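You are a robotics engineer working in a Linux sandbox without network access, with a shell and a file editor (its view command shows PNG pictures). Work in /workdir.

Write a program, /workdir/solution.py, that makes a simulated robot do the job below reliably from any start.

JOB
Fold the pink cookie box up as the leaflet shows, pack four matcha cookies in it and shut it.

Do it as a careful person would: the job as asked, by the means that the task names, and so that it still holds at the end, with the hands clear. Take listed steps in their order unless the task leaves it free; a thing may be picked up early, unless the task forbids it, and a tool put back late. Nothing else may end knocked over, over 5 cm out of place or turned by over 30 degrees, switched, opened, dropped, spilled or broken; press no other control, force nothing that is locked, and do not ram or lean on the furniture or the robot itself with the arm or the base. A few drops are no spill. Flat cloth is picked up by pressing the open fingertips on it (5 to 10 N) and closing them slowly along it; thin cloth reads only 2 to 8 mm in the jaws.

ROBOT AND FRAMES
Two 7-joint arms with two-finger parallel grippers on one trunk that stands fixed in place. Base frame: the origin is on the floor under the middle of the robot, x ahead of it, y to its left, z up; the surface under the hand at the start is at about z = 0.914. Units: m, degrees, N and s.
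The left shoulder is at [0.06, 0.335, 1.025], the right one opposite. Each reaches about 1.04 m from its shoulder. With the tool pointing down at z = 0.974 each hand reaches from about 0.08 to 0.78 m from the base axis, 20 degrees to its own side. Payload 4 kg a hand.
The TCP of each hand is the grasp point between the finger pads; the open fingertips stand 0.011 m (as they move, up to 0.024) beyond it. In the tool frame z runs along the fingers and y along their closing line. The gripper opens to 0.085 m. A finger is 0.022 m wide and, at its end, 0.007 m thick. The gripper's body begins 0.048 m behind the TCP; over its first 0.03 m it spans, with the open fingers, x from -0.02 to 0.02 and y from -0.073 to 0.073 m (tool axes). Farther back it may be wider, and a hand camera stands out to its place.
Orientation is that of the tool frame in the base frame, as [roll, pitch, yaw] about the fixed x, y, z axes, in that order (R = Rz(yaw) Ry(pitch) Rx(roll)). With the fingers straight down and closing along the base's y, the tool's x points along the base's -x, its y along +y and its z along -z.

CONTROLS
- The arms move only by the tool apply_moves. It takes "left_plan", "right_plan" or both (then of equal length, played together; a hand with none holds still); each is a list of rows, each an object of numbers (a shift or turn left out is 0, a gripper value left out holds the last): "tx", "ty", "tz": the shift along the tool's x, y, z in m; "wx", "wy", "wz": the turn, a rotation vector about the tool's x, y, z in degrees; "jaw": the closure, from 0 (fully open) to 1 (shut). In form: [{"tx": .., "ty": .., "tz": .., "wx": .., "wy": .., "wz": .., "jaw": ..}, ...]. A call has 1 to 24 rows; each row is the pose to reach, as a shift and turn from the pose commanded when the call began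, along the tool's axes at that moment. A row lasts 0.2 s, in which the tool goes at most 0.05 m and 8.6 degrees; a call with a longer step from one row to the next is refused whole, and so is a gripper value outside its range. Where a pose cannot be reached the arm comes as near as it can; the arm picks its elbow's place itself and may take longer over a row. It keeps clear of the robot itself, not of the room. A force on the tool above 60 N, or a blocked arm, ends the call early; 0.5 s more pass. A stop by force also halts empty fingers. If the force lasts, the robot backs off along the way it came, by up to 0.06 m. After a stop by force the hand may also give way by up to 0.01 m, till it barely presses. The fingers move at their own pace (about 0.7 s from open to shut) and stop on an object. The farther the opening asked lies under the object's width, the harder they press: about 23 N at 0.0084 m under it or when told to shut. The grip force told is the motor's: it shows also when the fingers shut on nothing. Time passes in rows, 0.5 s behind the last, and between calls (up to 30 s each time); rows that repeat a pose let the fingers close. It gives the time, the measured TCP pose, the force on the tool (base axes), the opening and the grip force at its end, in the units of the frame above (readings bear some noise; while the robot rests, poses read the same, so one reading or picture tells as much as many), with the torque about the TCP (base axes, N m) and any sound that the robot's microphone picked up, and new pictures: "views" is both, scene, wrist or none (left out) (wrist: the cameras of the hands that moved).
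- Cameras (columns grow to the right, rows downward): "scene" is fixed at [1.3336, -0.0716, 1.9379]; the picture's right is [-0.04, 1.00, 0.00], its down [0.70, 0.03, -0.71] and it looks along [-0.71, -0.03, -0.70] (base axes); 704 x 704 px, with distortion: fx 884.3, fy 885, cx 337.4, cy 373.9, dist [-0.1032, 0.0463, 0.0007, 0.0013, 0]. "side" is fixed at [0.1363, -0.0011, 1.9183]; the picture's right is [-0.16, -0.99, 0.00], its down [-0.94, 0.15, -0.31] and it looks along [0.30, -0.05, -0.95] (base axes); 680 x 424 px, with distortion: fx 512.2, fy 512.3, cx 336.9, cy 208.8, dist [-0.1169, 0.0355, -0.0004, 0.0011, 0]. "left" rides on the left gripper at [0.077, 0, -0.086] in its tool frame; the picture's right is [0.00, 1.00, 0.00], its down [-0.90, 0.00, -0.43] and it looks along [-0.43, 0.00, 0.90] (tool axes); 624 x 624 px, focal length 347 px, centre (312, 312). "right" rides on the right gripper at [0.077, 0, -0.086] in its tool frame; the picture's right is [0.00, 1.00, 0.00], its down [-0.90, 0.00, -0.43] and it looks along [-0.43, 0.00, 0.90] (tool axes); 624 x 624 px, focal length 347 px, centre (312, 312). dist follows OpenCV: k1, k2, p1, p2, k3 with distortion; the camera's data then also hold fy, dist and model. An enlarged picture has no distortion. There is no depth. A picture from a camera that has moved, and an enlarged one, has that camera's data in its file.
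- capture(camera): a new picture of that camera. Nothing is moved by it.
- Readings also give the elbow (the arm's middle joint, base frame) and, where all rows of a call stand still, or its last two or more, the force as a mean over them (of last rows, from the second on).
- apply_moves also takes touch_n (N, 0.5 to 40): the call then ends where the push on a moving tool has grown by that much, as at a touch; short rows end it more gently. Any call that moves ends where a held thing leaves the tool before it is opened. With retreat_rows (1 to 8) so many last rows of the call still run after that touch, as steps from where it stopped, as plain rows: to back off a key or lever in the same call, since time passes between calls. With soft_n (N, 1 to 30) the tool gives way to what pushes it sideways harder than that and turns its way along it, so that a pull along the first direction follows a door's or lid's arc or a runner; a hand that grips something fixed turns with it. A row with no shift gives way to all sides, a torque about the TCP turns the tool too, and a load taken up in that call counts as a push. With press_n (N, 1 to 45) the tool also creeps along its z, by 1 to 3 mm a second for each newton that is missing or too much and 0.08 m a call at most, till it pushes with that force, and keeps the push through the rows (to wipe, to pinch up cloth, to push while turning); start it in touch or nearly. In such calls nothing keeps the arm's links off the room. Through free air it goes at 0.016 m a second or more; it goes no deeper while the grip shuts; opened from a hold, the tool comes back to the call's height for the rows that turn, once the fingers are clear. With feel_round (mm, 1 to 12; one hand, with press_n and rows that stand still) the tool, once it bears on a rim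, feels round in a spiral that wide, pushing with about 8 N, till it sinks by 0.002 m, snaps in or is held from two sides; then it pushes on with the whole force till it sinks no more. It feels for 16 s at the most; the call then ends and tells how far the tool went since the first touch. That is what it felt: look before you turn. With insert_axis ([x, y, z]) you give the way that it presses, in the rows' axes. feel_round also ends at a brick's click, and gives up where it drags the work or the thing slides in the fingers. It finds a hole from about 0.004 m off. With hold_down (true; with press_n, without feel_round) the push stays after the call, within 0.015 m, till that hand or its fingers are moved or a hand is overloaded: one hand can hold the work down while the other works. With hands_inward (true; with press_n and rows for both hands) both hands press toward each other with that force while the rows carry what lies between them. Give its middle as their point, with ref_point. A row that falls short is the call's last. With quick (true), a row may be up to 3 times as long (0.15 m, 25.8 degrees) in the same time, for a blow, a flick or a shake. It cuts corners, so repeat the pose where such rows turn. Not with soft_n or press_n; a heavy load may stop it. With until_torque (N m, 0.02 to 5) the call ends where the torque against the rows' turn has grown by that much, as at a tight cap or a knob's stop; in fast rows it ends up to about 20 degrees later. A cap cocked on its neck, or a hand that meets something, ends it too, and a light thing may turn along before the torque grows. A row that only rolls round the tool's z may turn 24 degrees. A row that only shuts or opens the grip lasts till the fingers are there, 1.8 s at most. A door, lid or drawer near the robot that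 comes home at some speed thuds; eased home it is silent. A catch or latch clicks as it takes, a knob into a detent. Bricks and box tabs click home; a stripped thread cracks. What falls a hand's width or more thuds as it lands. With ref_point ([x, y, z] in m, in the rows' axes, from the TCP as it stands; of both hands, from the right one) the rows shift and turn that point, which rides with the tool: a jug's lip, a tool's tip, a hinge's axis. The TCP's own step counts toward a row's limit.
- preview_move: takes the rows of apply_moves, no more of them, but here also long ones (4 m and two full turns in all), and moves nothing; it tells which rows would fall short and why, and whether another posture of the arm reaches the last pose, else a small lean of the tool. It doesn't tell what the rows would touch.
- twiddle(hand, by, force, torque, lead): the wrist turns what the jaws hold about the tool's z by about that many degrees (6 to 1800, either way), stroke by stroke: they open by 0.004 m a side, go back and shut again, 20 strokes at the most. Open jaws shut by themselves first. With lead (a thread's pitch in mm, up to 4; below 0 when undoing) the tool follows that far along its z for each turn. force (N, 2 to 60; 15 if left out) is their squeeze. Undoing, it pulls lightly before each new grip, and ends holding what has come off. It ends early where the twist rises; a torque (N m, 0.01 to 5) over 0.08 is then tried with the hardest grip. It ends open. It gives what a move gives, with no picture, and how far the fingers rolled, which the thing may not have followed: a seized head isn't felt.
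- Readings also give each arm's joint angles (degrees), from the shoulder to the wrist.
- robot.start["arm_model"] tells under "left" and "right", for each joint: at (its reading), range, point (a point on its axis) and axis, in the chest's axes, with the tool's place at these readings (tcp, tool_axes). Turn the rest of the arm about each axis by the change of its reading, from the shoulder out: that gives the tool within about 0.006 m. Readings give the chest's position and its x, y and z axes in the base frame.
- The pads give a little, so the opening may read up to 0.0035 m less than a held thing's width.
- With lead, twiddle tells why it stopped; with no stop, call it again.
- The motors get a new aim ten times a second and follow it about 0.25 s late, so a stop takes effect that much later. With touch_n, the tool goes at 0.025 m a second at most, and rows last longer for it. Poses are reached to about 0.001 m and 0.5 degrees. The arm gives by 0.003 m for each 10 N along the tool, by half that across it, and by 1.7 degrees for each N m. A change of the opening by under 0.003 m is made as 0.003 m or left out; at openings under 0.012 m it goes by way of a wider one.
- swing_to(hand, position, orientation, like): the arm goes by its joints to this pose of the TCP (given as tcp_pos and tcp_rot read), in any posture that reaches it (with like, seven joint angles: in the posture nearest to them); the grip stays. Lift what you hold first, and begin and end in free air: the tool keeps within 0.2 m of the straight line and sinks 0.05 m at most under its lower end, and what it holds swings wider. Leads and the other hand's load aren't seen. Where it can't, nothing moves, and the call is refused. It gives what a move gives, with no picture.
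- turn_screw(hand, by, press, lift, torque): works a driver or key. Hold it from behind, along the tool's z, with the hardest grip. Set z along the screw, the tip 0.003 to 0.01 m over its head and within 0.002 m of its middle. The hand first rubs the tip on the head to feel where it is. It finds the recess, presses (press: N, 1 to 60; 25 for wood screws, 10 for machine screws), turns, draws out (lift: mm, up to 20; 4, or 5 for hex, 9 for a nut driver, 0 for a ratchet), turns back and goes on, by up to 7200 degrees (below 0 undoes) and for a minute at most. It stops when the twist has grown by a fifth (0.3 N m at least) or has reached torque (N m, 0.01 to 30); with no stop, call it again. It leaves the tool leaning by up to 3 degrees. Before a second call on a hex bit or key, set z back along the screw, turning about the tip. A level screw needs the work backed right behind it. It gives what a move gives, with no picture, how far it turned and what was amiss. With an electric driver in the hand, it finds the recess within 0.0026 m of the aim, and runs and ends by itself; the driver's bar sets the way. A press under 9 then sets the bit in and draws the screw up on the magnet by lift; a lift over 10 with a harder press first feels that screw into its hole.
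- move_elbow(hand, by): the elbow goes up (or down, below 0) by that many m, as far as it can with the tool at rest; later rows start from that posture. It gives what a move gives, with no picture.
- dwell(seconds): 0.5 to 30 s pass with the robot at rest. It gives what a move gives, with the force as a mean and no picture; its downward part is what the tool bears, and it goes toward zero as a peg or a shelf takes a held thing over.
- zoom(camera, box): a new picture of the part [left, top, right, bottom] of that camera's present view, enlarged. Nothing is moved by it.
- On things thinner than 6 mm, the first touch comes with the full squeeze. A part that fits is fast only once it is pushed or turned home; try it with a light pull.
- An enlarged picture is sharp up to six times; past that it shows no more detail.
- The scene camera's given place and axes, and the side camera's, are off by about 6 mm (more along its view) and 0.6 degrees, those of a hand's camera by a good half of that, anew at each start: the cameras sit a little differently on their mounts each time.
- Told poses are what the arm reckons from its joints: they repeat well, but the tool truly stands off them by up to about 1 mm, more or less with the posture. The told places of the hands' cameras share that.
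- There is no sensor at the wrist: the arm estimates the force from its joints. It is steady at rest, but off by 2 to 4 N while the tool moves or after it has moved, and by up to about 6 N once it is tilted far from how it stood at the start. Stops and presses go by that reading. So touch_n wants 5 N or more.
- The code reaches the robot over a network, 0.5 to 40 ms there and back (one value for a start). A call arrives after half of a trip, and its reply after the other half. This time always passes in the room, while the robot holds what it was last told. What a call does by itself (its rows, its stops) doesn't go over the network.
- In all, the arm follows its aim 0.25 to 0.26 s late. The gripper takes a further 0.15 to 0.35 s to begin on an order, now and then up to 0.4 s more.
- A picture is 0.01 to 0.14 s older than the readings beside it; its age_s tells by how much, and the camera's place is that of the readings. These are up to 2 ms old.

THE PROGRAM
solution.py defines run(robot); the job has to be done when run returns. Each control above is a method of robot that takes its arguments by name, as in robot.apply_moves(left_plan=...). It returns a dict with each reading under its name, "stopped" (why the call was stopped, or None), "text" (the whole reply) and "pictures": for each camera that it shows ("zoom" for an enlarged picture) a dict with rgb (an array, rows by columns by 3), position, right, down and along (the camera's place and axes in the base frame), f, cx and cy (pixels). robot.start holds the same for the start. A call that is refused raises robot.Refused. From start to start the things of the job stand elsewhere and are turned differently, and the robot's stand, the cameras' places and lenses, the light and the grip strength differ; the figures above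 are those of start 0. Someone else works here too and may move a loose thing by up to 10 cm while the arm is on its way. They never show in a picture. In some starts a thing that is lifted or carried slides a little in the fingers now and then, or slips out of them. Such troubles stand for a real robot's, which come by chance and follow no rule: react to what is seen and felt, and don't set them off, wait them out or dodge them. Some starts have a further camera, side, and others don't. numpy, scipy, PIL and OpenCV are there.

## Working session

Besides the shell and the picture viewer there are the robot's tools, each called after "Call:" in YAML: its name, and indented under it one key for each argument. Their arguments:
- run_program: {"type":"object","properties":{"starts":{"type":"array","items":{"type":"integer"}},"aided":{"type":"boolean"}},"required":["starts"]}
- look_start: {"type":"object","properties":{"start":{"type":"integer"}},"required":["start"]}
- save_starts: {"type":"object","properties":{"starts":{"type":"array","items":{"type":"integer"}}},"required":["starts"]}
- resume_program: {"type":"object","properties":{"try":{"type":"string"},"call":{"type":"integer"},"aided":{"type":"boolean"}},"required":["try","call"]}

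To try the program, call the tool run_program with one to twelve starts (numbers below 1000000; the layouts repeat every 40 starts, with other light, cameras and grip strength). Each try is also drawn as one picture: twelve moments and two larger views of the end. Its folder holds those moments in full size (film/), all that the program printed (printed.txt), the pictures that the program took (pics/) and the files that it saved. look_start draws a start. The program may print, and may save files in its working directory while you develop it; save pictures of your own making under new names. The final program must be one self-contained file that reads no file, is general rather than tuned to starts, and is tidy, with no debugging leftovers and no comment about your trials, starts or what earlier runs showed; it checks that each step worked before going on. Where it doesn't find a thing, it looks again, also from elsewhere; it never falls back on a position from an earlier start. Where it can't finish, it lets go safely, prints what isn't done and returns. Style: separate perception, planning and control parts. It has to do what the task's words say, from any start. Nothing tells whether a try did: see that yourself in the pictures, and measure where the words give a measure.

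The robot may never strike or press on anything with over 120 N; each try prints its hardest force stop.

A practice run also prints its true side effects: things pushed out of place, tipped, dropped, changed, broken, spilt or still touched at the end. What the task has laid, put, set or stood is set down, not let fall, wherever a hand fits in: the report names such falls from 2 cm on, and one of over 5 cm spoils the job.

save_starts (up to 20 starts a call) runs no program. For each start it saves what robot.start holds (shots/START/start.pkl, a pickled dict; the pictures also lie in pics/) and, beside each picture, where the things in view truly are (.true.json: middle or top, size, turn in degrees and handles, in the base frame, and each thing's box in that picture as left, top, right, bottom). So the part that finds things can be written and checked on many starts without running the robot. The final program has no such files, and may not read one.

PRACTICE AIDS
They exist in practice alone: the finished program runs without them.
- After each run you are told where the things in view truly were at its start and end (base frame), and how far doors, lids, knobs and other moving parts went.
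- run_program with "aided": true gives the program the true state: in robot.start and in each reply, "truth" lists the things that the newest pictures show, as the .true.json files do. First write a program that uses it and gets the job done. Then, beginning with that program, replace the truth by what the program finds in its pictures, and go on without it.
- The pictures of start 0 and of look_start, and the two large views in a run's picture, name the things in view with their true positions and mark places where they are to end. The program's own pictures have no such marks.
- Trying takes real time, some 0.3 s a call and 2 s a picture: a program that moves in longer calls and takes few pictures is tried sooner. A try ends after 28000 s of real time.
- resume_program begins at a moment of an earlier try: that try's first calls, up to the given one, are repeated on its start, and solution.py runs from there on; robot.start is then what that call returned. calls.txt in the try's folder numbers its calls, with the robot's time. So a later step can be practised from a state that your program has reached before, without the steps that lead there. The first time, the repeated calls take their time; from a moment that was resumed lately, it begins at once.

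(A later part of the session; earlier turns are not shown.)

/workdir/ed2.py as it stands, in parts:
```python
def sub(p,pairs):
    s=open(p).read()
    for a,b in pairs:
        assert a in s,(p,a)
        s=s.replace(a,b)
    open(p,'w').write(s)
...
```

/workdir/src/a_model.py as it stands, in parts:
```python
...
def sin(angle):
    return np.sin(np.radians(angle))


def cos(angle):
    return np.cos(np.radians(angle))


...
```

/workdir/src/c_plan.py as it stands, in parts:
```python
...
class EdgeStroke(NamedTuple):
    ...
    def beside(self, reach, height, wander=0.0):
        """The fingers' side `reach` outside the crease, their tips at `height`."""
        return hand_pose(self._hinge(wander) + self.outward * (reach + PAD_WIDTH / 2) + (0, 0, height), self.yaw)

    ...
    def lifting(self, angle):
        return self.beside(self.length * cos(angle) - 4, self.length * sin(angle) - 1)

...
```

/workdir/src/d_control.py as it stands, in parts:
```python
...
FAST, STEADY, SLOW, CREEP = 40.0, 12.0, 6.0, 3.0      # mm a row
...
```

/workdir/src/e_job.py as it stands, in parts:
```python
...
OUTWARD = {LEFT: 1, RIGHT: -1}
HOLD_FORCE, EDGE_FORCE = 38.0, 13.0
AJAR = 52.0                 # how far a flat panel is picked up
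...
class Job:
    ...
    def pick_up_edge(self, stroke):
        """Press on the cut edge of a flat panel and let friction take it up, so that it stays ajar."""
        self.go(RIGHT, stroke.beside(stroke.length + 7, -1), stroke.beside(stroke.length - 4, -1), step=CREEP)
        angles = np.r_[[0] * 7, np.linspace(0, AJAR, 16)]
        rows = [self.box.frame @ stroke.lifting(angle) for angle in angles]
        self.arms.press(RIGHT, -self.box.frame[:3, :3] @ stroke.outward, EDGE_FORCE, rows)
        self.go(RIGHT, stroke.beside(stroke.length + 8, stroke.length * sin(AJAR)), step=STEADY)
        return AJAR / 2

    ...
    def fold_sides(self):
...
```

```bash
cd /workdir && cat build.sh dev/hooks.py dev/oracle.py dev/top.py dev/extra.py resume.py tr.py ed2.py; cat dev/mock.py
```

```text
#!/bin/bash
# build.sh final | dev | oracle [extra file]
cd /workdir
case $1 in
 final) cat src/*.py > solution.py;;
 dev) cat src/*.py dev/hooks.py dev/watch.py $2 > solution.py;;
 oracle) cat src/*.py dev/hooks.py dev/oracle.py $2 > solution.py;;
esac
python3 -m py_compile solution.py && wc -l solution.py


# ---------------- development hooks ----------------
import sys, pickle, time, traceback
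_log = open('log.txt', 'w')
def log(*a): _log.write(' '.join(str(x) for x in a) + '\n'); _log.flush()
def short(n): return n.replace(' wing','wg').replace('near','n').replace('far','f') if 'wing' in n else ''.join(w[0] for w in n.split()) if ' ' in n else n
EDGES = {(445,-122):300,(653,-160):450,(612,-110):450,(488,-47):350,(518,-110):350,(512,-203):350,(480,-193):350,(417,-109):300,(527,-97):350,(465,-210):250,(591,-133):450,(479,-3):300,(483,-129):250,(503,-89):350,(635,-144):400,(606,-231):400,(530,-106):400,(535,-112):300,(496,-177):300,(535,-197):350}
PIVOT = {'near side':(-76.5,0),'far side':(76.5,0),'back wall':(0,-81.6),'front wall':(0,81.6),'lid':(0,-131.6),'flap':(0,-284.6),'wall top':(0,131.6),'inner wall':(0,138.2)}
def tname(n):
    n = n.replace('pink cookie box', '').strip().replace('right', 'near').replace('left', 'far').replace('lid wing', 'wing').replace('lid flap', 'flap')
    return n or 'base'
def true_box(things, prior):
    T = {tname(t['name']): t for t in things if 'pink' in t['name']}
    folds = {n: float(t['now']) for n, t in T.items() if 'now' in t}
    box = (prior or Box(0, 0, 0)).folded(folds)
    if 'base' in T and box.tipped and 'back wall' not in folds: box = box.folded({'back wall': T['base']['tilt']})
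    F = box.panel_frames(); A = []; B = []
    for n, t in T.items():
        if n in PIVOT and n not in ('flap', 'inner wall', 'wall top') or n == 'flap' and box['lid'] < 8 and 'lid' in folds and 'back wall' in folds:
            A.append(apply(F[n], (*PIVOT[n], 1.5))[:2]); B.append(np.array(t['pivot'][:2]) * 1000)
        if n == 'base': A.append(apply(F[n], (0, 0, 1.5))[:2]); B.append(np.array(t['centre'][:2]) * 1000)
    if not A: return None, folds
    A = np.array(A); B = np.array(B); a = A - A.mean(0); b = B - B.mean(0)
    yaws = [np.degrees(np.arctan2(*(-np.array(T[n]['axis'][:2]))[::-1])) for n in ('back wall', 'lid', 'flap') if n in T and False]
    y0 = T['base']['yaw'] % 360 - 180 if 'base' in T else box.yaw
    w = (a * a).sum(); yaw = np.degrees(np.arctan2((a[:, 0] * b[:, 1] - a[:, 1] * b[:, 0]).sum(), (a * b).sum())) if w > 1 else y0
    yaw = (yaw * w + y0 * 3000) / (w + 3000)
    o = B.mean(0) - turn((0, 0, yaw))[:2, :2] @ A.mean(0)
    return replace(box, x=o[0], y=o[1], yaw=yaw), folds
def where():
    f = sys._getframe(); names = []
    while f:
        if isinstance(f.f_locals.get('self'), Job) and f.f_code.co_name not in ('go', 'look', '<genexpr>'): names.append(f.f_code.co_name)
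        f = f.f_back
    return '/'.join(names[::-1][-2:])
def describe(box, names=None):
    return '(%.1f %.1f %.1f) ' % (box.x, box.y, box.yaw) + ' '.join('%s=%.0f' % (short(n), v) for n, v in box.folds.items() if (n in names if names is not None else abs(v) > .5))
_note0 = Arms._note
def _note(self, reply):
    _note0(self, reply)
    extra = [l[:150] for l in reply['text'].split('\n') if 'out of reach' in l or 'stopped' in l or 'short' in l]
    if extra or reply.get('heard'): log('   !', '%.0f' % reply['time_s'], where(), reply.get('heard') or '', *extra)
    f = max(np.linalg.norm(reply[h + '_force']) for h in (LEFT, RIGHT))
    _trace.write(repr((round(reply['time_s'], 1), where(), [(np.round(self.tip(h), 1).tolist(), np.round(self.force(h), 1).tolist(), round(self.opening(h), 1), np.round(self.angles(h)).astype(int).tolist()) for h in (LEFT, RIGHT)])) + '\n'); _trace.flush()
Arms._note = _note; _trace = open('trace.txt', 'w')
_picture0 = Arms.picture
def _picture(self, camera):
    r = self.robot.capture(camera=camera); p = r['pictures'][camera]
    p['truth'] = r.get('truth') or []; p['name'] = camera; p['outline'] = self.outline(); p['serial'] = _picture.n = getattr(_picture, 'n', 0) + 1
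    p['reading'] = {k: v for k, v in self.reading.items() if k.startswith(('left_', 'right_', 'time'))}
    pickle.dump({**p, 'rgb': cv2.imencode('.png', np.asarray(p['rgb']))[1]}, _pics); _pics.flush()
    return p
Arms.picture = _picture; _pics = open('pictures.pkl', 'wb'); _looks = open('looks.pkl', 'wb')
def record(kind, eyes, pictures, prior, extra=None):
    pickle.dump(dict(kind=kind, where=where(), serials=[p['serial'] for p in pictures], prior=prior and vars(prior), result=eyes.box and vars(eyes.box), extra=extra, t=eyes.arms.reading['time_s']), _looks); _looks.flush()
def things_of(pictures): return [t for p in pictures for t in p['truth']]
class Eyes(Eyes):
    def view(self, camera): return self.arms.picture(camera)
    def find_blank(self, views):
        self.box = true_box(things_of(views), None)[0]; record('find', self, views, None)
        if not hasattr(self, 'first'): self.first = self.box
        return self.box is not None
    def calibrate(self, views):
        prior = self.box; self.box = true_box(things_of(views), prior)[0]; record('calibrate', self, views, prior); log('survey', describe(self.box)); return True
    def measure_counter(self, views):
        e = min(EDGES.items(), key=lambda kv: np.hypot(kv[0][0] - self.first.x, kv[0][1] - self.first.y))[1]; self.counter = Counter(e, e + 370)
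    def spot_cookies(self, views):
        for t in things_of(views):
            if t['name'] == 'matcha cookie':
                c = np.array([*t['centre'][:2], t['foot_top_z'][0]]) * 1000
                self.cookies = [o for o in self.cookies if np.linalg.norm(o - c) > 40] + [c]
        self.cookies = self.cookies[-4:]
        record('cookies', self, views, self.box, [c.tolist() for c in self.cookies]); log('cookies', where(), [np.round(apply(inverse(self.box.frame), c)).astype(int).tolist() for c in self.cookies])
    def track(self, views, unsure):
        prior = self.box; box, folds = true_box(things_of(views), prior)
        if box is None or any(n not in folds for n in unsure) and len(views) < 3: return False
        self.box = box; record('track', self, views, prior, unsure)
        ch = [n for n in box.folds if n in unsure or abs(box[n] - prior[n]) > 2.5]
        log('%.0f' % self.arms.reading['time_s'], where(), describe(box, ch), *['%s?' % n for n in unsure if n not in folds]); return True
import sys; sys.path.insert(0,'.')
from rect import *; from tools_sheet import *
ims=[]
for s in range(20):
    d=pickle.load(open(f'shots/{s}/start.pkl','rb')); c,th=truth(s)
    im=ortho(d['pictures']['side'],(0,0),0,(.15,1.0),(-.85,.5),.004,.917)[::-1,::-1].copy()
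    im=(255*(im/255)**.7).astype(np.uint8)
    for x in np.arange(.2,1,.1): cv2.line(im,(0,int((1-x)/.004)),(6,int((1-x)/.004)),(255,255,0),1)
    for y in np.arange(-.8,.5,.1): cv2.line(im,(int((.5-y)/.004),205),(int((.5-y)/.004),212),(255,255,0) if abs(y)>.01 else (255,0,0),1)
    ims.append(Image.fromarray(im))
sheet(ims,4,'v/a.png',list(range(20)))

def run(robot):
    robot.start.setdefault('arm_model', {'left': {'at': [4.16, 7.94, -16.96, 79.1, 2.3, 93.24, 159.04], 'range': [[-175.0, 175.0], [-126.0, 126.0], [-175.0, 175.0], [2.0, 145.0], [-175.0, 175.0], [-117.0, 117.0], [-175.0, 175.0]], 'point': [[0.06, 0.33, -0.1284], [0.0604, 0.3354, 0.0], [0.0898, 0.3396, 0.2084], [0.1165, 0.3316, 0.417], [0.3088, 0.2516, 0.4292], [0.4075, 0.2139, 0.4353], [0.4076, 0.2136, 0.2679]], 'axis': [[0.0, 0.0, -1.0], [0.0725, 0.9974, 0.0], [0.1378, -0.01, 0.9904], [0.3574, 0.9331, -0.0403], [0.9331, -0.3549, 0.0575], [0.3555, 0.9347, -0.0001], [0.0009, -0.0005, -1.0]], 'slides': [False, False, False, False, False, False, False], 'tcp': [0.4077, 0.2136, 0.1258], 'tool_axes': [[-1.0, -0.0023, -0.0009], [-0.0023, 1.0, -0.0005], [0.0009, -0.0005, -1.0]]}, 'right': {'at': [-14.29, 13.23, -45.88, 75.31, 9.52, 95.32, 150.05], 'range': [[-175.0, 175.0], [-126.0, 126.0], [-175.0, 175.0], [2.0, 145.0], [-175.0, 175.0], [-117.0, 117.0], [-175.0, 175.0]], 'point': [[0.06, -0.33, -0.1284], [0.0587, -0.3352, 0.0], [0.1038, -0.3533, 0.2048], [0.1472, -0.3598, 0.4106], [0.3238, -0.2508, 0.431], [0.4151, -0.198, 0.4408], [0.4151, -0.1979, 0.2734]], 'axis': [[0.0, 0.0, 1.0], [0.2469, 0.9691, 0.0], [-0.2217, 0.0565, -0.9735], [-0.5054, 0.8471, 0.1643], [-0.8629, -0.4968, -0.0927], [-0.4989, 0.8666, -0.0004], [-0.0002, 0.0004, 1.0]], 'slides': [False, False, False, False, False, False, False], 'tcp': [0.4151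, -0.198, 0.1313], 'tool_axes': [[-1.0, 0.0003, -0.0002], [0.0003, 1.0, -0.0004], [0.0002, -0.0004, -1.0]]}}); robot.start['pictures'] = dict.fromkeys(['scene','left','right','side'])
    job = Job(robot); e = job.eyes; e.box = Box(**{'x': 449.8, 'y': -127.8, 'yaw': 0.0, 'folds': {'near back ear': 92.7, 'near wing': 0.1, 'near side': 89.5, 'back wall': 0.2, 'lid': -0.2, 'near front ear': 87.8, 'flap': 0.0, 'far back ear': 91.3, 'front wall': 33.0, 'far wing': 0.0, 'far side': 80.9, 'wall top': 1.1, 'far front ear': 83.8, 'inner wall': 1.2}, 'tipped': False}); e.cookies = [np.array(c) for c in [[443.0, 211.0, 914.0], [627.0, 112.0, 914.0], [365.0, 103.0, 914.0], [538.0, 90.0, 914.0]]]; e.counter = Counter(*(300, 670)); job.holder = 'right'
    state = None
    if state: e.mounts = {k: np.array(v) for k, v in state['mounts'].items()}
    record('model', e, [], None, robot.start['arm_model']); record('cookies', e, [], None, [c.tolist() for c in e.cookies]); record('state', e, [], None, state)
    try:
        job.fold_front_wall.__func__
        job.roll_front_wall(); job.latch_front_wall(); job.look(LEFT, {"front wall": 89, "wall top": 81, "inner wall": 97})
        job.fold_back_wall(); job.fold_flap_and_wings(); job.pack_cookies(); job.shut_lid(); job.clear_hands()
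    except JobError as error: log('JobError', error)
import sys,glob,pickle,subprocess,numpy as np
# resume.py run time holder mode 'code'
d=glob.glob('runs/%s*'%sys.argv[1])[0]; t0=float(sys.argv[2]); holder=sys.argv[3]; mode=sys.argv[4]; code=sys.stdin.read()
calls=[l.split() for l in open(d+'/calls.txt')]; call=max(int(c[0]) for c in calls if float(c[1])<=t0+.05)
L=[];f=open(d+'/looks.pkl','rb')
while True:
    try: L.append(pickle.load(f))
    except EOFError: break
L=[x for x in L if x['t']<=t0+.05]
box=[x['result'] for x in L if x['result']][-1]; box={k:(float(v) if k in 'x y yaw'.split() else {a:float(b) for a,b in v.items()} if k=='folds' else v) for k,v in box.items()}
ck=[x['extra'] for x in L if x['kind']=='cookies']; ck=ck[-1] if ck else []
st=[x['extra'] for x in L if x['kind']=='state']; st=st[-1] if st else None
n=int(d.split('start')[1])%40
EDGES=[300,450,450,350,350,350,350,300,350,250,450,300,250,350,400,400,400,300,300,350]
counter=st['counter'] if st else (EDGES[n],EDGES[n]+370)
am=[x['extra'] for x in L if x['kind']=='model']; am=am[-1] if am else pickle.load(open('shots/%d/start.pkl'%n,'rb'))['arm_model']
open('dev/extra.py','w').write('''
def run(robot):
    robot.start.setdefault('arm_model', %r); robot.start['pictures'] = dict.fromkeys(['scene','left','right','side'])
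    job = Job(robot); e = job.eyes; e.box = Box(**%r); e.cookies = [np.array(c) for c in %r]; e.counter = Counter(*%r); job.holder = %r
    state = %r
    if state: e.mounts = {k: np.array(v) for k, v in state['mounts'].items()}
    record('model', e, [], None, robot.start['arm_model']); record('cookies', e, [], None, [c.tolist() for c in e.cookies]); record('state', e, [], None, state)
    try:
%s
    except JobError as error: log('JobError', error)
'''%(am,box,ck,tuple(counter),{'l':'left','r':'right'}.get(holder),st,'\n'.join('        '+l for l in code.strip('\n').split('\n'))))
subprocess.run(['./build.sh',mode,'dev/extra.py']); print(d.split('/')[1],call,calls[call-1])
import sys,glob,pickle,numpy as np
# tr.py run t0 t1 hand : tips in the box frame
d=glob.glob('runs/%s*'%sys.argv[1])[0]; t0,t1=float(sys.argv[2]),float(sys.argv[3]); hs=sys.argv[4] if len(sys.argv)>4 else 'lr'
L=[];f=open(d+'/looks.pkl','rb')
while True:
    try: L.append(pickle.load(f))
    except EOFError: break
for l in open(d+'/trace.txt'):
    t,w,H=eval(l)
    if not t0<=t<=t1: continue
    b=[x['result'] for x in L if x['t']<t and x['result']]; b=b[-1] if b else dict(x=0,y=0,yaw=0)
    a=np.radians(b['yaw']); R=np.array([[np.cos(a),np.sin(a),0],[-np.sin(a),np.cos(a),0],[0,0,1]])
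    print('%.1f'%t,w.split('/')[-1],*['%s %s F%s o%.1f%s'%(h.upper(),' '.join('%.1f'%v for v in R@(np.array(p)-[b['x'],b['y'],914])),np.round(R@np.array(F)).astype(int).tolist(),o,' q%s'%q if 'q' in hs else '') for h,(p,F,o,q) in zip('lr',H) if h in hs])
def sub(p,pairs):
    s=open(p).read()
    for a,b in pairs:
        assert a in s,(p,a)
        s=s.replace(a,b)
    open(p,'w').write(s)
def between(p,a,b,new):
    s=open(p).read(); i=s.index(a); j=s.index(b,i) if b else len(s)
    open(p,'w').write(s[:i]+new+s[j:])
import sys,pickle,json,glob,numpy as np,copy
sys.path.insert(0,'/workdir')
from kin import Arm
from scipy.spatial.transform import Rotation as Rot
src=''.join(open(f).read() for f in sorted(glob.glob('/workdir/src/*.py')))
exec(src)
EDGES=[300,450,450,350,350,350,350,300,350,250,450,300,250,350,400,400,400,300,300,350]
def layout(s):
    T=[]
    for f in glob.glob(f'/workdir/shots/{s}/pics/*.true.json'):
        for x in json.load(open(f))['things']:
            if not any(x['name']==t['name'] and np.allclose(x.get('centre',x.get('top')),t.get('centre',t.get('top')),atol=.003) for t in T): T.append(x)
    b=[t for t in T if t['name']=='pink cookie box'][0]
    return Box(b['centre'][0]*1000,b['centre'][1]*1000,b['yaw']%360-180),[np.array([*np.array(t['centre'][:2])*1000,914]) for t in T if 'matcha' in t['name']]
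class Refused(Exception): pass
class Robot:
    Refused=Refused
    def __init__(s,n):
        s.start=pickle.load(open(f'/workdir/shots/{n}/start.pkl','rb')); s.n=n
        s.arm={h:Arm(s.start,h) for h in (LEFT,RIGHT)}; s.q={h:np.radians(s.start[h+'_joint angles']) for h in s.arm}
        s.cmd={h:s.arm[h].fk(s.q[h])[:2] for h in s.arm}; s.op={h:85. for h in s.arm}; s.t=0; s.stats={}; s.box0,s.cookies=layout(n); s.held=None; s.calls=0; s.swings=0
        s.start=dict(s.start,**s.read())
    def read(s,**k):
        r=dict(stopped=None,text='',time_s=s.t)
        for h in s.arm:
            p,R,_,_=s.arm[h].fk(s.q[h]); r[h+'_tcp_pos']=p; r[h+'_tcp_rot']=Rot.from_matrix(R).as_euler('xyz',degrees=True); r[h+'_joint angles']=np.degrees(s.q[h]); r[h+'_opening']=s.op[h]/1000; r[h+'_force']=np.zeros(3)
        r.update(k); return r
    def where(s):
        f=sys._getframe(); names=[]
        while f:
            if isinstance(f.f_locals.get('self'),Job): names.append(f.f_code.co_name)
            f=f.f_back
        return '/'.join(n for n in names[::-1] if n not in('go',))
    def spheres(s,h):
        p,R,_,P=s.arm[h].fk(s.q[h]); p=p*1000;P=P*1000; o=s.op[h]/2; tl=finger_length(s.op[h]); S=[]
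        for a,b in ((1,3),(3,5)): S+=[(*(P[a]+(P[b]-P[a])*t),52) for t in np.linspace(0,1,9)]
        loc=[(0,0,z,45) for z in np.linspace(-330,-95,8)]+[(x,y,-105,16) for x in (50,80) for y in (-12,12)]
        for sg in (-1,1): loc+=[(0,sg*(o+3),tl-8,9),(0,sg*(o+8),tl-25,12),(0,sg*(o+16),tl-50,18),(0,sg*45,-70,20)]
        S+=[(*(p+R@l[:3]),l[3]) for l in loc]
        return np.array(S)
    def check(s,h,err):
        A,B=s.spheres(h),s.spheres(LEFT if h==RIGHT else RIGHT); w=s.where()
        gap=(np.linalg.norm(A[:,None,:3]-B[None,:,:3],axis=2)-A[:,None,3]-B[None,:,3]).min()
        q=np.degrees(s.q[h]); lim=np.degrees(s.arm[h].lim); m=np.minimum(q-lim[:,0],lim[:,1]-q)
        back=EDGES[s.n]+370+0.3*(A[:,2]-914)-A[:,0]-A[:,3]
        vals={'arms':gap,'wall':(A[:,1]-A[:,3]).min()-(s.box0.y-470),'leaf':back[A[:,2]<914+380].min(),'j4':q[3],'reach':-err,'j6':m[5],'j7':m[6],'jo':m[[0,1,2,4]].min(),'floor':(A[:18+12,2]-A[:30,3]-914).min()}
        for k,v in vals.items():
            if k not in s.stats or v<s.stats[k][0]: s.stats[k]=(v,h[0],w)
        if TRACE: s.trace.append((w,h,np.round(q).astype(int),vals))
    def apply_moves(s,left_plan=None,right_plan=None,**k):
        h,plan=(LEFT,left_plan) if left_plan else (RIGHT,right_plan); p0,R0=s.cmd[h]; s.calls+=1; assert len(plan)<=24
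        prev=(p0,R0)
        for i,row in enumerate(plan):
            p=p0+R0@[row[a] for a in('tx','ty','tz')]; R=R0@Rot.from_rotvec([row[a] for a in('wx','wy','wz')],degrees=True).as_matrix()
            assert np.linalg.norm(p-prev[0])<=.05 and np.degrees(Rot.from_matrix(prev[1].T@R).magnitude())<=(8.6 if abs(row["wx"])+abs(row["wy"])>1e-6 else 24),s.where(); prev=(p,R)
            qq=s.arm[h].step(s.q[h],p,R,n=12); s.t+=.2
            if np.abs(qq-s.q[h]).max()<.6 and qq[3]>.05: s.q[h]=qq
            if i%3==0 or i==len(plan)-1: s.check(h,1000*np.linalg.norm(s.arm[h].fk(s.q[h])[0]-p))
        s.cmd[h]=prev; s.t+=.5; w=s.where(); heard=''
        if k.get('hold_down'): s.cmd[h]=(p-[0,0,.004],R); s.q[h]=s.arm[h].step(s.q[h],*s.cmd[h])
        if 'jaw' in row:
            o=85*(1-row['jaw'])
            if o<1 and w.endswith('pinch') and not w.endswith('unpinch'): o=2.8
            if abs(o-47)<.1 and 'pick_cookie' in w:
                o=49.6; s.held=int(np.argmin([np.linalg.norm(c[:2]-p[:2]*1000) for c in s.cookies]))
            elif s.held is not None and o>50: s.cookies[s.held]=np.array([*(p+R[:,2]*.0195)[:2]*1000,917]); s.held=None
            s.op[h]=o
        if 'latch' in w: heard='click'
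        return s.read(heard=heard)
    def dwell(s,seconds): s.t+=seconds; return s.read()
    def swing_to(s,hand,position,orientation,like):
        s.q[hand]=s.arm[hand].step(np.radians(like),np.array(position),Rot.from_euler('xyz',orientation,degrees=True).as_matrix()); s.t+=2; s.swings+=1; s.check(hand,0); return s.read()
class Eyes(Eyes):
    def __init__(s,arms):
        s.arms=arms; s.r=arms.robot; s.cameras=['scene','left','right','side']; s.box=None; s.cookies=[]; s.pics=0
    def view(s,c): s.pics+=1; return c
    def find_blank(s,v): s.box=s.r.box0; return True
    def calibrate(s,v): return True
    def measure_counter(s,v): s.counter=Counter(EDGES[s.r.n],EDGES[s.r.n]+370)
    def spot_cookies(s,v): s.cookies=[c.copy() for c in s.r.cookies]
    def track(s,v,unsure): return True
TRACE=len(sys.argv)==2
def one(n):
    r=Robot(n); r.trace=[]; job=Job(r); out=[]
    try:
        for name,st in job.stages():
            st(); out.append('(%d,%d,%d)'%(job.box.x,job.box.y,job.box.yaw))
        job.clear_hands()
    except JobError as e: out.append('ERR %s %s'%(name,e))
    lim={'arms':8,'wall':30,'leaf':10,'j4':20,'reach':-1,'j6':5,'j7':10,'jo':10,'floor':15}
    txt='%d t=%.0f calls=%d pics=%d swings=%d %s'%(n,r.t,r.calls,job.eyes.pics,r.swings,' '.join(dict.fromkeys(out)))
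    for k,v in r.stats.items():
        if v[0]<lim[k]: txt+='\n      %s %.0f %s %s'%(k,*v)
    if TRACE:
        last=None;acc={}
        for w,h,q,vals in r.trace+[(None,None,None,None)]:
            if (w,h)!=last and last:
                bad={k:round(v) for k,v in acc.items() if v<lim[k]+(10 if k!='reach' else 0)}
                if bad: txt+='\n%s %s %s %s'%(last[1][0],last[0],lq,bad)
                acc={}
            if w is None: break
            last=(w,h); lq=q
            for k,v in vals.items(): acc[k]=min(acc.get(k,1e9),v)
    return txt
if __name__=='__main__':
    from multiprocessing import Pool
    ns=[int(a) for a in sys.argv[1:]] or range(20)
    with Pool(2) as p:
        for t in p.imap(one,ns): print(t,flush=True)
```

```bash
cd /workdir && ls runs/036_start9 runs/036_start9/film && cat runs/036_start9/log.txt | head -60; cat sh.py tools_sheet.py; df -h . | tail -1
```

```text
runs/036_start9:
calls.txt
film
film.png
log.txt
looks.pkl
pics
pictures.pkl
printed.txt
solution.py
trace.txt

runs/036_start9/film:
00_0s.png
01_18s.png
02_27s.png
03_47s.png
04_59s.png
05_73s.png
06_84s.png
07_98s.png
08_110s.png
09_131s.png
10_143s.png
11_159s.png
survey (464.7 -210.2 -9.6) 
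cookies survey [[55, 268, 0], [-197, 213, 0], [-28, 231, 0], [-108, 238, 0]]
65 hold/approach (464.6 -210.2 -9.7) 
75 fold_by_edge/approach (464.6 -210.6 -9.5) 
87 fold_sides/fold_by_edge (467.4 -212.2 -8.9) nbe=0 ns=0 nfe=0
98 fold_sides/fold_by_edge (468.6 -213.2 -8.8) nbe=0 ns=0 nfe=0
110 fold_sides/fold_by_edge (469.6 -213.8 -8.2) nbe=0 ns=0 nfe=0
122 fold_sides/fold_by_edge (470.0 -214.0 -8.3) nbe=0 ns=0 nfe=0
134 fold_sides/fold_by_edge (470.6 -214.2 -8.0) nbe=0 ns=0 nfe=0
146 fold_sides/fold_by_edge (471.0 -214.4 -7.8) nbe=0 ns=0 nfe=0
import sys,glob,os
from tools_sheet import *
# sh.py cols size pattern-or-number ...
cols=int(sys.argv[1]); size=int(sys.argv[2]); d=os.environ.get('RUN') or sorted(glob.glob('runs/*'))[-1]
if not os.path.isdir(d): d=glob.glob('runs/%s_*'%d)[0]
fs=[]
for p in sys.argv[3:]: fs+=sorted(glob.glob(f'{d}/pics/*{p}*.png' if '/' not in p else f'{d}/{p}*.png'))
fs=[f for f in fs if not os.path.basename(f).startswith('000')] or fs
def br(im):
    a=np.asarray(im.convert('RGB')).astype(float); return Image.fromarray((255*(a/255)**0.7).astype(np.uint8))
sheet([br(Image.open(f)) for f in fs],cols,'v/a.png',[os.path.basename(f) for f in fs],size)
import sys, pickle, numpy as np
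from PIL import Image, ImageDraw
def sheet(ims, cols, out, labels=None, size=None):
    if size: ims=[i.resize((size,int(i.height*size/i.width)),Image.LANCZOS) for i in ims]
    w=max(i.width for i in ims); h=max(i.height for i in ims)
    rows=(len(ims)+cols-1)//cols
    S=Image.new('RGB',(w*cols,h*rows))
    for k,i in enumerate(ims):
        S.paste(i,((k%cols)*w,(k//cols)*h))
        if labels: ImageDraw.Draw(S).text(((k%cols)*w+4,(k//cols)*h+4),str(labels[k]),fill=(255,255,0))
    S.save(out)
/dev/vda        252G  2.7G   79G   4% /
```

```bash
cd /workdir && for s in 9 6 15 1 11 14; do echo == $s; grep -E "fold_by_edge|pick_up" runs/036_start$s/log.txt | head -20; done; echo; python3 tr.py 036_start9 74 100 rq; echo; python3 tr.py 036_start1 70 100 rq
```

```text
== 9
75 fold_by_edge/approach (464.6 -210.6 -9.5) 
87 fold_sides/fold_by_edge (467.4 -212.2 -8.9) nbe=0 ns=0 nfe=0
98 fold_sides/fold_by_edge (468.6 -213.2 -8.8) nbe=0 ns=0 nfe=0
110 fold_sides/fold_by_edge (469.6 -213.8 -8.2) nbe=0 ns=0 nfe=0
122 fold_sides/fold_by_edge (470.0 -214.0 -8.3) nbe=0 ns=0 nfe=0
134 fold_sides/fold_by_edge (470.6 -214.2 -8.0) nbe=0 ns=0 nfe=0
146 fold_sides/fold_by_edge (471.0 -214.4 -7.8) nbe=0 ns=0 nfe=0
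== 6
73 fold_by_edge/approach (480.4 -194.0 -29.8) 
85 fold_sides/fold_by_edge (483.0 -196.0 -29.2) nbe=0 ns=0 nfe=0
97 fold_sides/fold_by_edge (484.0 -196.6 -28.6) nbe=0 ns=0 nfe=0
109 fold_sides/fold_by_edge (484.0 -197.0 -28.7) nbe=0 ns=0 nfe=0
121 fold_sides/fold_by_edge (484.2 -197.4 -28.6) nbe=0 ns=0 nfe=0
133 fold_sides/fold_by_edge (484.8 -197.4 -28.5) nbe=0 ns=0 nfe=0
145 fold_sides/fold_by_edge (485.0 -197.6 -28.5) nbe=0 ns=0 nfe=0
== 15
71 fold_by_edge/approach (606.4 -231.4 -17.8) 
83 fold_sides/fold_by_edge (610.0 -233.0 -17.3) nbe=0 ns=0 nfe=0
95 fold_sides/fold_by_edge (611.0 -233.8 -17.1) nbe=0 ns=0 nfe=0
106 fold_sides/fold_by_edge (611.6 -234.0 -16.7) nbe=0 ns=22 nfe=0
135 fold_sides/fold_by_edge (612.8 -234.8 -16.3) nbe=-20 ns=89 nfe=-20
177 fold_by_edge/approach (495.8 -206.8 0.0) 
189 fold_sides/fold_by_edge (495.6 -208.0 -0.5) fbe=0 fs=5 ffe=0
200 fold_sides/fold_by_edge (495.8 -208.6 -0.6) fbe=0 fs=27 ffe=0
228 fold_sides/fold_by_edge (496.4 -209.6 -1.1) fbe=-13 fs=87 ffe=-13
456 fold_by_edge/approach (495.4 -132.4 -0.5) 
468 fold_flap_and_wings/fold_by_edge (495.4 -132.4 -0.3) flap=23
485 fold_flap_and_wings/fold_by_edge (495.7 -132.6 -0.3) flap=10
497 fold_flap_and_wings/fold_by_edge (495.7 -132.6 -0.3) flap=40
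514 fold_flap_and_wings/fold_by_edge (495.7 -133.4 -0.3) flap=76
517 fold_by_edge/approach (495.7 -133.4 -0.3) 
530 fold_flap_and_wings/fold_by_edge (496.3 -133.7 -0.1) nwg=23
548 fold_flap_and_wings/fold_by_edge (496.3 -134.2 -0.1) nwg=97
550 fold_by_edge/approach (496.3 -134.2 -0.1) 
564 fold_flap_and_wings/fold_by_edge (496.4 -134.6 -0.1) fwg=26
583 fold_flap_and_wings/fold_by_edge (496.3 -134.7 -0.1) fwg=96
== 1
73 fold_by_edge/approach (653.0 -160.6 -19.5) 
85 fold_sides/fold_by_edge (656.6 -162.0 -19.0) nbe=0 ns=15 nfe=0
114 fold_sides/fold_by_edge (658.2 -163.2 -18.4) nbe=-20 ns=89 nfe=-20
153 fold_by_edge/approach (545.4 -100.4 -0.3) 
164 fold_sides/fold_by_edge (545.4 -101.2 -0.6) fbe=0 fs=21 ffe=0
192 fold_sides/fold_by_edge (545.6 -102.2 -0.9) fbe=-13 fs=87 ffe=-13
== 11
63 fold_by_edge/approach (479.0 -2.8 -10.8) 
77 fold_sides/fold_by_edge (482.4 -4.0 -10.3) nbe=0 nfe=0 ns=0
89 fold_sides/fold_by_edge (483.4 -4.4 -10.2) nbe=0 nfe=0 ns=7
101 fold_sides/fold_by_edge (484.0 -4.8 -9.9) nbe=0 nfe=0 ns=28
129 fold_sides/fold_by_edge (484.6 -4.8 -9.7) nbe=-20 nfe=-20 ns=89
165 fold_by_edge/approach (449.4 -4.0 0.2) 
176 fold_sides/fold_by_edge (448.8 -4.6 -0.2) fbe=0 fs=23 ffe=0
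204 fold_sides/fold_by_edge (449.2 -5.0 -0.6) fbe=-13 fs=87 ffe=-13
== 14
70 fold_by_edge/approach (636.0 -144.4 6.3) 
82 fold_sides/fold_by_edge (640.2 -145.6 6.9) nbe=0 ns=8 nfe=0
94 fold_sides/fold_by_edge (641.0 -146.0 6.9) nbe=0 ns=28 nfe=0
123 fold_sides/fold_by_edge (642.2 -146.2 7.2) nbe=-19 ns=89 nfe=-19
168 fold_by_edge/approach (495.2 -186.0 0.0) 
180 fold_sides/fold_by_edge (495.4 -186.8 -0.2) fbe=1 fs=8 ffe=0
192 fold_sides/fold_by_edge (495.6 -187.4 -0.3) fbe=1 fs=28 ffe=0
219 fold_sides/fold_by_edge (495.8 -188.4 -0.6) fbe=-13 fs=88 ffe=-13
465 fold_by_edge/approach (493.7 -107.4 0.1) bw=32
477 fold_flap_and_wings/fold_by_edge (494.3 -108.4 -0.1) flap=22 iw=64
494 fold_flap_and_wings/fold_by_edge (494.3 -108.4 -0.1) flap=10
506 fold_flap_and_wings/fold_by_edge (494.5 -108.4 -0.1) flap=32
523 fold_flap_and_wings/fold_by_edge (494.7 -108.4 0.1) flap=67
526 fold_by_edge/approach (494.7 -108.4 0.1) 
538 fold_flap_and_wings/fold_by_edge (495.3 -109.6 0.3) nwg=23
558 fold_flap_and_wings/fold_by_edge (495.3 -110.3 0.3) nwg=98
560 fold_by_edge/approach (495.2 -110.3 0.5) 
572 fold_flap_and_wings/fold_by_edge (495.2 -110.4 0.4) fwg=24
591 fold_flap_and_wings/fold_by_edge (495.3 -110.6 0.3) fwg=97

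74.7 approach R -144.9 -10.0 101.3 F[0, -2, 0] o0.0 q[16, 0, -11, 108, 0, 72, -36]
75.5 fold_by_edge R -144.1 -10.3 102.0 F[0, -1, 0] o0.0 q[16, 0, -10, 108, 0, 72, -36]
77.2 fold_by_edge R -144.5 -10.8 4.5 F[0, -1, -1] o0.0 q[16, 6, -11, 121, 1, 52, -38]
78.9 pick_up_edge R -137.3 -9.7 -0.3 F[-10, 1, 3] o0.0 q[16, 8, -11, 120, 1, 52, -37]
84.0 pick_up_edge R -81.9 -9.8 38.0 F[-2, 0, -2] o0.0 q[13, 10, -9, 110, 2, 60, -32]
85.7 pick_up_edge R -145.6 -10.4 39.8 F[0, 0, -2] o0.0 q[16, 3, -11, 117, 1, 60, -37]
86.6 rise R -145.9 -9.9 101.7 F[-1, 1, -1] o0.0 q[16, -1, -11, 109, 0, 72, -36]
87.3 fold_by_edge R -144.4 -10.0 101.9 F[-1, 0, -1] o0.0 q[16, 0, -10, 108, 0, 72, -35]
89.1 fold_by_edge R -144.8 -10.0 4.1 F[-1, -1, 1] o0.0 q[16, 7, -11, 121, 2, 52, -37]
90.9 pick_up_edge R -137.8 -9.7 -0.6 F[-10, 0, 4] o0.0 q[16, 8, -10, 120, 2, 52, -36]
96.0 pick_up_edge R -88.4 -10.7 38.4 F[-2, -2, 0] o0.0 q[13, 10, -9, 110, 2, 60, -31]
97.5 pick_up_edge R -145.5 -9.8 40.1 F[1, -2, 0] o0.0 q[16, 3, -11, 117, 1, 60, -36]
98.4 rise R -145.7 -9.5 102.2 F[0, -1, 0] o0.0 q[15, -1, -11, 108, 0, 72, -35]
99.3 fold_by_edge R -144.3 -9.8 100.8 F[-1, 0, 0] o0.0 q[15, 0, -10, 108, 0, 72, -34]

73.3 pick_up_edge R -75.1 -10.8 38.1 F[-1, -1, 0] o0.0 q[48, 26, 7, 86, -3, 68, -52]
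75.0 pick_up_edge R -145.7 -9.8 39.6 F[0, -1, -1] o0.0 q[56, 22, 6, 93, -2, 66, -60]
76.7 rise R -145.2 -9.9 100.4 F[1, -2, 0] o0.0 q[55, 19, 6, 85, -2, 76, -60]
77.5 fold_by_edge R -145.0 -10.0 100.8 F[0, -1, 0] o0.0 q[55, 19, 6, 85, -2, 76, -60]
80.0 fold_by_edge R -144.8 -9.9 3.7 F[0, -1, 0] o0.0 q[54, 24, 5, 97, -2, 60, -59]
81.7 pick_up_edge R -137.2 -9.8 0.5 F[-6, -1, 3] o0.0 q[53, 25, 5, 96, -3, 60, -57]
86.8 pick_up_edge R -95.8 -9.8 38.5 F[-1, -1, 0] o0.0 q[49, 25, 6, 88, -3, 68, -53]
88.3 pick_up_edge R -145.9 -9.8 40.1 F[2, -1, 0] o0.0 q[54, 21, 5, 93, -2, 66, -59]
89.4 rise R -145.7 -9.7 101.7 F[0, 0, 1] o0.0 q[54, 19, 5, 85, -2, 76, -60]
90.2 fold_by_edge R -144.6 -10.1 101.6 F[-2, -1, 1] o0.0 q[54, 19, 5, 85, -2, 76, -59]
91.9 fold_by_edge R -144.9 -10.1 3.6 F[1, -1, 1] o0.0 q[53, 24, 4, 97, -2, 60, -59]
93.6 pick_up_edge R -136.9 -9.2 0.2 F[-7, 0, 3] o0.0 q[52, 25, 4, 96, -2, 60, -57]
98.8 pick_up_edge R -110.0 -9.6 39.7 F[-6, -1, 1] o0.0 q[50, 24, 4, 89, -2, 67, -54]
99.9 pick_up_edge R -143.0 -10.1 38.5 F[0, -1, 1] o0.0 q[53, 22, 4, 93, -1, 65, -60]
```

```bash
cd /workdir && sed -i "s|glob.glob('runs/%s\*'%sys.argv\[1\])\[0\]|sorted(glob.glob('runs/%s*'%sys.argv[1]),key=len)[0]|" tr.py resume.py && grep -n "sorted(glob" tr.py resume.py | cut -c1-120
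python3 - <<'E'
from ed2 import *
sub('src/e_job.py',[('HOLD_FORCE, EDGE_FORCE = 38.0, 13.0','HOLD_FORCE, EDGE_FORCE = 40.0, 20.0'),
('stroke.beside(stroke.length + 7, -1), stroke.beside(stroke.length - 4, -1), step=CREEP)','stroke.beside(stroke.length + 7, -2), stroke.beside(stroke.length - 7, -2), step=CREEP)'),
('np.r_[[0] * 7, np.linspace(0, AJAR, 16)]','np.r_[[0] * 8, np.linspace(0, AJAR, 14)]')])
sub('src/c_plan.py',[('self.length * cos(angle) - 4, self.length * sin(angle) - 1)','self.length * cos(angle) - 7, self.length * sin(angle) - 2)')])
E
python3 resume.py 036_start9 65.5 - oracle <<'E'
job.fold_sides()
E
grep -n "" runs/036_start9/calls.txt | sed -n 30,50p
```

```text
tr.py:3:d=sorted(glob.glob('runs/%s*'%sys.argv[1]),key=len)[0]; t0,t1=float(sys.argv[2]),float(sys.argv[3]); hs=sys.argv
resume.py:3:d=sorted(glob.glob('runs/%s*'%sys.argv[1]),key=len)[0]; t0=float(sys.argv[2]); holder=sys.argv[3]; mode=sys.
1339 solution.py
036_start9 36 ['36', '64.8', 's', 'capture']
30:30 57.5 s apply_moves
31:31 59.4 s swing_to
32:32 59.4 s capture
33:33 59.4 s capture
34:34 63.5 s apply_moves
35:35 64.8 s swing_to
36:36 64.8 s capture
37:37 66.9 s apply_moves
38:38 69.2 s apply_moves
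39:39 73.2 s apply_moves
40:40 74.7 s swing_to
41:41 74.7 s capture
42:42 75.5 s apply_moves
43:43 77.2 s apply_moves
44:44 78.9 s apply_moves
45:45 84.0 s apply_moves
46:46 85.7 s apply_moves
47:47 86.6 s apply_moves
48:48 86.6 s capture
49:49 86.6 s capture
50:50 87.3 s apply_moves
```

Call:
resume_program:
  try: "036_start9"
  call: 36
  aided: true

```text
start 9: the program ran to its end; ended at 149 s after 55 calls; force stops 1, the hardest at 60 N; side effects: sponge was pushed out of place; cookie box right side is still touched; picture: runs/037_start9/film.png
truly, at the start (base frame, m): pink cookie box middle [0.465, -0.21, 0.915], turned 170.0 degrees; matcha cookie middle [0.564, 0.045, 0.923], turned 114.0 degrees; pink cookie box inside top [0.464, -0.212, 0.917], turned 170.0 degrees; matcha cookie middle [0.306, 0.033, 0.923], turned -62.0 degrees; matcha cookie middle [0.476, 0.022, 0.923], turned 50.0 degrees; matcha cookie middle [0.398, 0.042, 0.923], turned -9.0 degrees; pink cookie box right front ear middle [0.382, -0.087, 0.915], turned to -0.0 degrees (shut 90.0, open 0.0); pink cookie box inner wall middle [0.492, -0.049, 0.915], turned to 0.0 degrees (shut 90.0, open 0.0); pink cookie box right back ear middle [0.347, -0.298, 0.915], turned to 0.0 degrees (shut 90.0, open 0.0); pink cookie box right side middle [0.364, -0.193, 0.915], turned to -0.0 degrees (shut 90.0, open 0.0); pink cookie box wall top middle [0.487, -0.077, 0.915], turned to -0.0 degrees (shut 90.0, open 0.0); pink cookie box back wall middle [0.447, -0.315, 0.915], turned to -0.0 degrees (shut 90.0, open 0.0); pink cookie box front wall middle [0.482, -0.105, 0.915], turned to -0.0 degrees (shut 90.0, open 0.0); pink cookie box right lid wing middle [0.339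, -0.404, 0.915], turned to 0.0 degrees (shut 90.0, open 0.0); pink cookie box lid middle [0.43, -0.416, 0.915], turned to 0.0 degrees (shut 90.0, open 0.0); pink cookie box left back ear middle [0.547, -0.332, 0.915], turned to 0.0 degrees (shut 90.0, open 0.0)
truly, at the end (base frame, m): pink cookie box middle [0.598, -0.167, 0.916], turned -160.0 degrees; matcha cookie middle [0.563, 0.048, 0.923], turned 115.0 degrees; pink cookie box inside top [0.599, -0.169, 0.917], turned -160.0 degrees; matcha cookie middle [0.306, 0.033, 0.923], turned -62.0 degrees; matcha cookie middle [0.476, 0.022, 0.923], turned 50.0 degrees; matcha cookie middle [0.398, 0.042, 0.923], turned -9.0 degrees; pink cookie box right side middle [0.503, -0.203, 0.915], turned to -0.0 degrees (shut 90.0, open 0.0); pink cookie box right front ear middle [0.466, -0.102, 0.916], turned to 0.1 degrees (shut 90.0, open 0.0); pink cookie box front wall middle [0.562, -0.067, 0.916], turned to 0.1 degrees (shut 90.0, open 0.0); pink cookie box wall top middle [0.552, -0.041, 0.916], turned to 0.0 degrees (shut 90.0, open 0.0); pink cookie box right back ear middle [0.54, -0.302, 0.916], turned to 0.2 degrees (shut 90.0, open 0.0); pink cookie box inner wall middle [0.542, -0.014, 0.916], turned to 0.0 degrees (shut 90.0, open 0.0); pink cookie box back wall middle [0.635, -0.268, 0.916], turned to 0.0 degrees (shut 90.0, open 0.0); pink cookie box left side middle [0.694, -0.132, 0.916], turned to 0.1 degrees (shut 90.0, open 0.0); pink cookie box left front ear middle [0.657, -0.031, 0.916], turned to 0.2 degrees (shut 90.0, open 0.0); pink cookie box right lid wing middle [0.586, -0.397, 0.916], turned to 0.1 degrees (shut 90.0, open 0.0)
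truly, parts that move: pink cookie box right front ear turns from 90 (shut) to 0 (open) degrees: -0 at the start, -0 to 0.1 on the way, 0.1 at the end; pink cookie box inner wall turns from 90 (shut) to 0 (open) degrees: 0 at the start, 0 to 0 on the way, 0 at the end; pink cookie box right back ear turns from 90 (shut) to 0 (open) degrees: 0 at the start, 0 to 0.3 on the way, 0.2 at the end; pink cookie box right side turns from 90 (shut) to 0 (open) degrees: -0 at the start, -0 to 1.2 on the way, -0 at the end; pink cookie box wall top turns from 90 (shut) to 0 (open) degrees: -0 at the start, -0 to -0 on the way, 0 at the end; pink cookie box back wall turns from 90 (shut) to 0 (open) degrees: -0 at the start, -0.2 to -0 on the way, 0 at the end; pink cookie box front wall turns from 90 (shut) to 0 (open) degrees: -0 at the start, -0 to 0.3 on the way, 0.1 at the end; pink cookie box right lid wing turns from 90 (shut) to 0 (open) degrees: 0 at the start, 0 to 0.1 on the way, 0.1 at the end
```

```bash
cd /workdir && cat runs/037_start9/log.txt runs/037_start9/printed.txt; python3 tr.py 037_start9 60 150 lr
```

```text
66 hold/approach (464.6 -210.2 -9.7) 
76 fold_by_edge/approach (464.6 -210.6 -9.5) 
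   ! 83 fold_by_edge/pick_up_edge  stopped in row 12 (left hand): the force on the tool passed its limit at 60 N (the readings are from after the stop); the commanded pose is now the me
86 fold_sides/fold_by_edge (471.8 -213.4 -8.5) nbe=0 ns=0 nfe=0
99 fold_sides/fold_by_edge (504.4 -210.4 -1.1) nbe=0 ns=1 nfe=0
111 fold_sides/fold_by_edge (535.0 -205.6 4.2) nbe=0 ns=1 nfe=0
123 fold_sides/fold_by_edge (559.8 -196.2 9.8) nbe=0 ns=0 nfe=0
136 fold_sides/fold_by_edge (584.8 -176.4 18.5) nbe=0 ns=-0 nfe=0
149 fold_sides/fold_by_edge (598.4 -167.4 20.3) nbe=0 ns=-0 nfe=0
JobError the near side doesn't stay folded
65.7 approach L 0.6 45.8 102.6 F[-1, -2, 0] o0.0 R -178.8 -141.6 110.0 F[0, -1, 0] o0.0
67.8 hold L 0.0 44.5 8.8 F[2, 0, -3] o0.0 R -178.8 -141.6 110.0 F[0, -1, 0] o0.0
70.1 hold L -0.6 44.6 3.1 F[-9, 8, 39] o0.0 R -179.7 -141.1 110.4 F[0, -1, 0] o0.0
74.2 approach L -0.3 44.3 3.1 F[-9, 8, 39] o0.0 R -145.3 -9.7 101.5 F[1, -1, 0] o0.0
75.7 approach L -0.2 44.2 3.1 F[-9, 8, 39] o0.0 R -145.2 -9.9 100.9 F[1, -1, 0] o0.0
76.4 fold_by_edge L -0.2 44.5 3.1 F[-9, 8, 39] o0.0 R -144.5 -10.2 101.5 F[1, -1, -1] o0.0
78.1 fold_by_edge L 0.2 44.3 3.1 F[-8, 8, 39] o0.0 R -145.0 -10.1 4.4 F[-1, 0, 2] o0.0
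80.2 pick_up_edge L 0.7 44.0 3.1 F[-7, 7, 38] o0.0 R -136.7 -10.1 -0.3 F[-13, 0, 7] o0.0
82.9 pick_up_edge L 5.7 40.7 6.1 F[1, -3, 4] o9.2 R -130.5 -12.7 -0.4 F[-1, -1, 1] o0.0
84.2 pick_up_edge L 5.9 43.0 4.6 F[1, 1, 3] o0.0 R -146.7 -9.9 39.6 F[-1, 1, -3] o0.0
85.9 rise L 5.9 42.9 4.6 F[1, 1, 3] o0.0 R -147.1 -9.1 101.4 F[-1, 0, -2] o0.0
86.7 fold_by_edge L -0.9 44.5 4.6 F[1, 1, 3] o0.0 R -145.3 -9.2 101.3 F[-1, 1, -1] o0.0
88.3 fold_by_edge L -0.9 44.5 4.6 F[1, 1, 3] o0.0 R -145.7 -8.8 3.9 F[0, 0, -2] o0.0
90.5 pick_up_edge L 0.1 45.3 4.9 F[1, 2, 2] o0.0 R -134.0 -10.6 -0.5 F[-7, -2, 7] o0.0
95.4 pick_up_edge L 0.0 45.3 4.8 F[2, 1, 2] o0.0 R -46.1 -10.5 37.5 F[-1, -2, -1] o0.0
97.7 pick_up_edge L -0.1 45.2 4.8 F[2, 1, 2] o0.0 R -145.6 -9.5 39.0 F[-1, -1, 0] o0.0
98.6 rise L -0.2 45.2 4.8 F[2, 1, 2] o0.0 R -146.0 -9.1 101.2 F[0, -2, 0] o0.0
99.4 fold_by_edge L -27.0 41.2 4.8 F[1, 1, 3] o0.0 R -143.9 -10.5 101.1 F[0, 1, 0] o0.0
101.1 fold_by_edge L -27.0 41.2 4.9 F[1, 1, 2] o0.0 R -144.0 -9.4 3.4 F[-2, -1, -1] o0.0
103.0 pick_up_edge L -27.0 41.5 4.9 F[2, 1, 2] o0.0 R -134.8 -10.7 -0.6 F[-9, -1, 4] o0.0
107.9 pick_up_edge L -22.3 42.6 5.3 F[10, -2, 4] o0.0 R -50.2 -9.5 34.2 F[-11, 0, -6] o0.0
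110.0 pick_up_edge L -27.2 41.8 4.8 F[3, 1, 4] o0.0 R -141.3 -9.9 43.3 F[0, -1, -2] o0.0
110.9 rise L -27.3 41.7 4.8 F[2, 1, 4] o0.0 R -141.2 -10.5 104.5 F[0, 1, -3] o0.0
111.7 fold_by_edge L -54.4 41.5 4.8 F[2, 2, 4] o0.0 R -140.1 -11.2 104.7 F[0, -1, -2] o0.0
113.4 fold_by_edge L -54.5 41.4 4.8 F[2, 1, 4] o0.0 R -140.1 -10.3 7.9 F[-1, 0, 0] o0.0
115.7 pick_up_edge L -53.9 41.3 4.9 F[3, 0, 3] o0.0 R -135.3 -10.1 -0.4 F[-10, -1, 7] o0.0
120.6 pick_up_edge L -42.4 43.2 11.0 F[17, -1, 9] o0.3 R -69.3 -8.4 28.4 F[-19, -1, -11] o0.0
122.5 pick_up_edge L -54.2 41.5 5.2 F[2, 1, 5] o0.0 R -136.8 -9.2 48.1 F[1, -1, -1] o0.0
123.4 rise L -54.2 41.5 5.2 F[2, 1, 5] o0.0 R -136.5 -10.3 110.1 F[-1, -1, -2] o0.0
124.4 fold_by_edge L -76.0 41.6 5.2 F[2, 1, 5] o0.0 R -135.0 -11.9 109.8 F[1, 0, -1] o0.0
126.1 fold_by_edge L -76.0 41.6 5.2 F[2, 1, 5] o0.0 R -135.9 -9.9 12.3 F[0, 0, -2] o0.0
128.8 pick_up_edge L -75.7 41.6 5.1 F[3, 1, 4] o0.0 R -134.6 -10.9 -0.5 F[-9, -1, 4] o0.0
133.7 pick_up_edge L -59.7 42.9 15.7 F[22, -1, 16] o0.7 R -86.4 -10.2 26.3 F[-21, -1, -18] o0.0
135.4 pick_up_edge L -76.2 41.3 4.6 F[3, 1, 3] o0.0 R -134.0 -7.8 51.2 F[0, -1, -1] o0.0
136.3 rise L -76.2 41.3 4.6 F[3, 1, 3] o0.0 R -133.7 -9.5 113.6 F[0, -1, -2] o0.0
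137.3 fold_by_edge L -99.0 41.5 4.6 F[3, 0, 3] o0.0 R -133.7 -13.1 112.7 F[0, -1, -1] o0.0
139.0 fold_by_edge L -98.9 41.4 4.8 F[3, -1, 4] o0.0 R -133.6 -10.3 14.9 F[-2, -1, -3] o0.0
141.9 pick_up_edge L -98.6 41.4 4.6 F[3, -1, 3] o0.0 R -135.0 -10.5 -0.4 F[-9, -2, 4] o0.0
146.8 pick_up_edge L -80.0 41.9 16.2 F[22, 0, 15] o0.7 R -107.1 -10.2 25.7 F[-23, -1, -16] o0.0
148.1 pick_up_edge L -99.3 41.0 4.8 F[1, 2, 3] o0.0 R -133.6 -8.3 51.7 F[0, 1, 0] o0.0
149.0 rise L -99.4 41.0 4.7 F[1, 2, 3] o0.0 R -133.2 -10.3 113.9 F[0, 0, -1] o0.0
```

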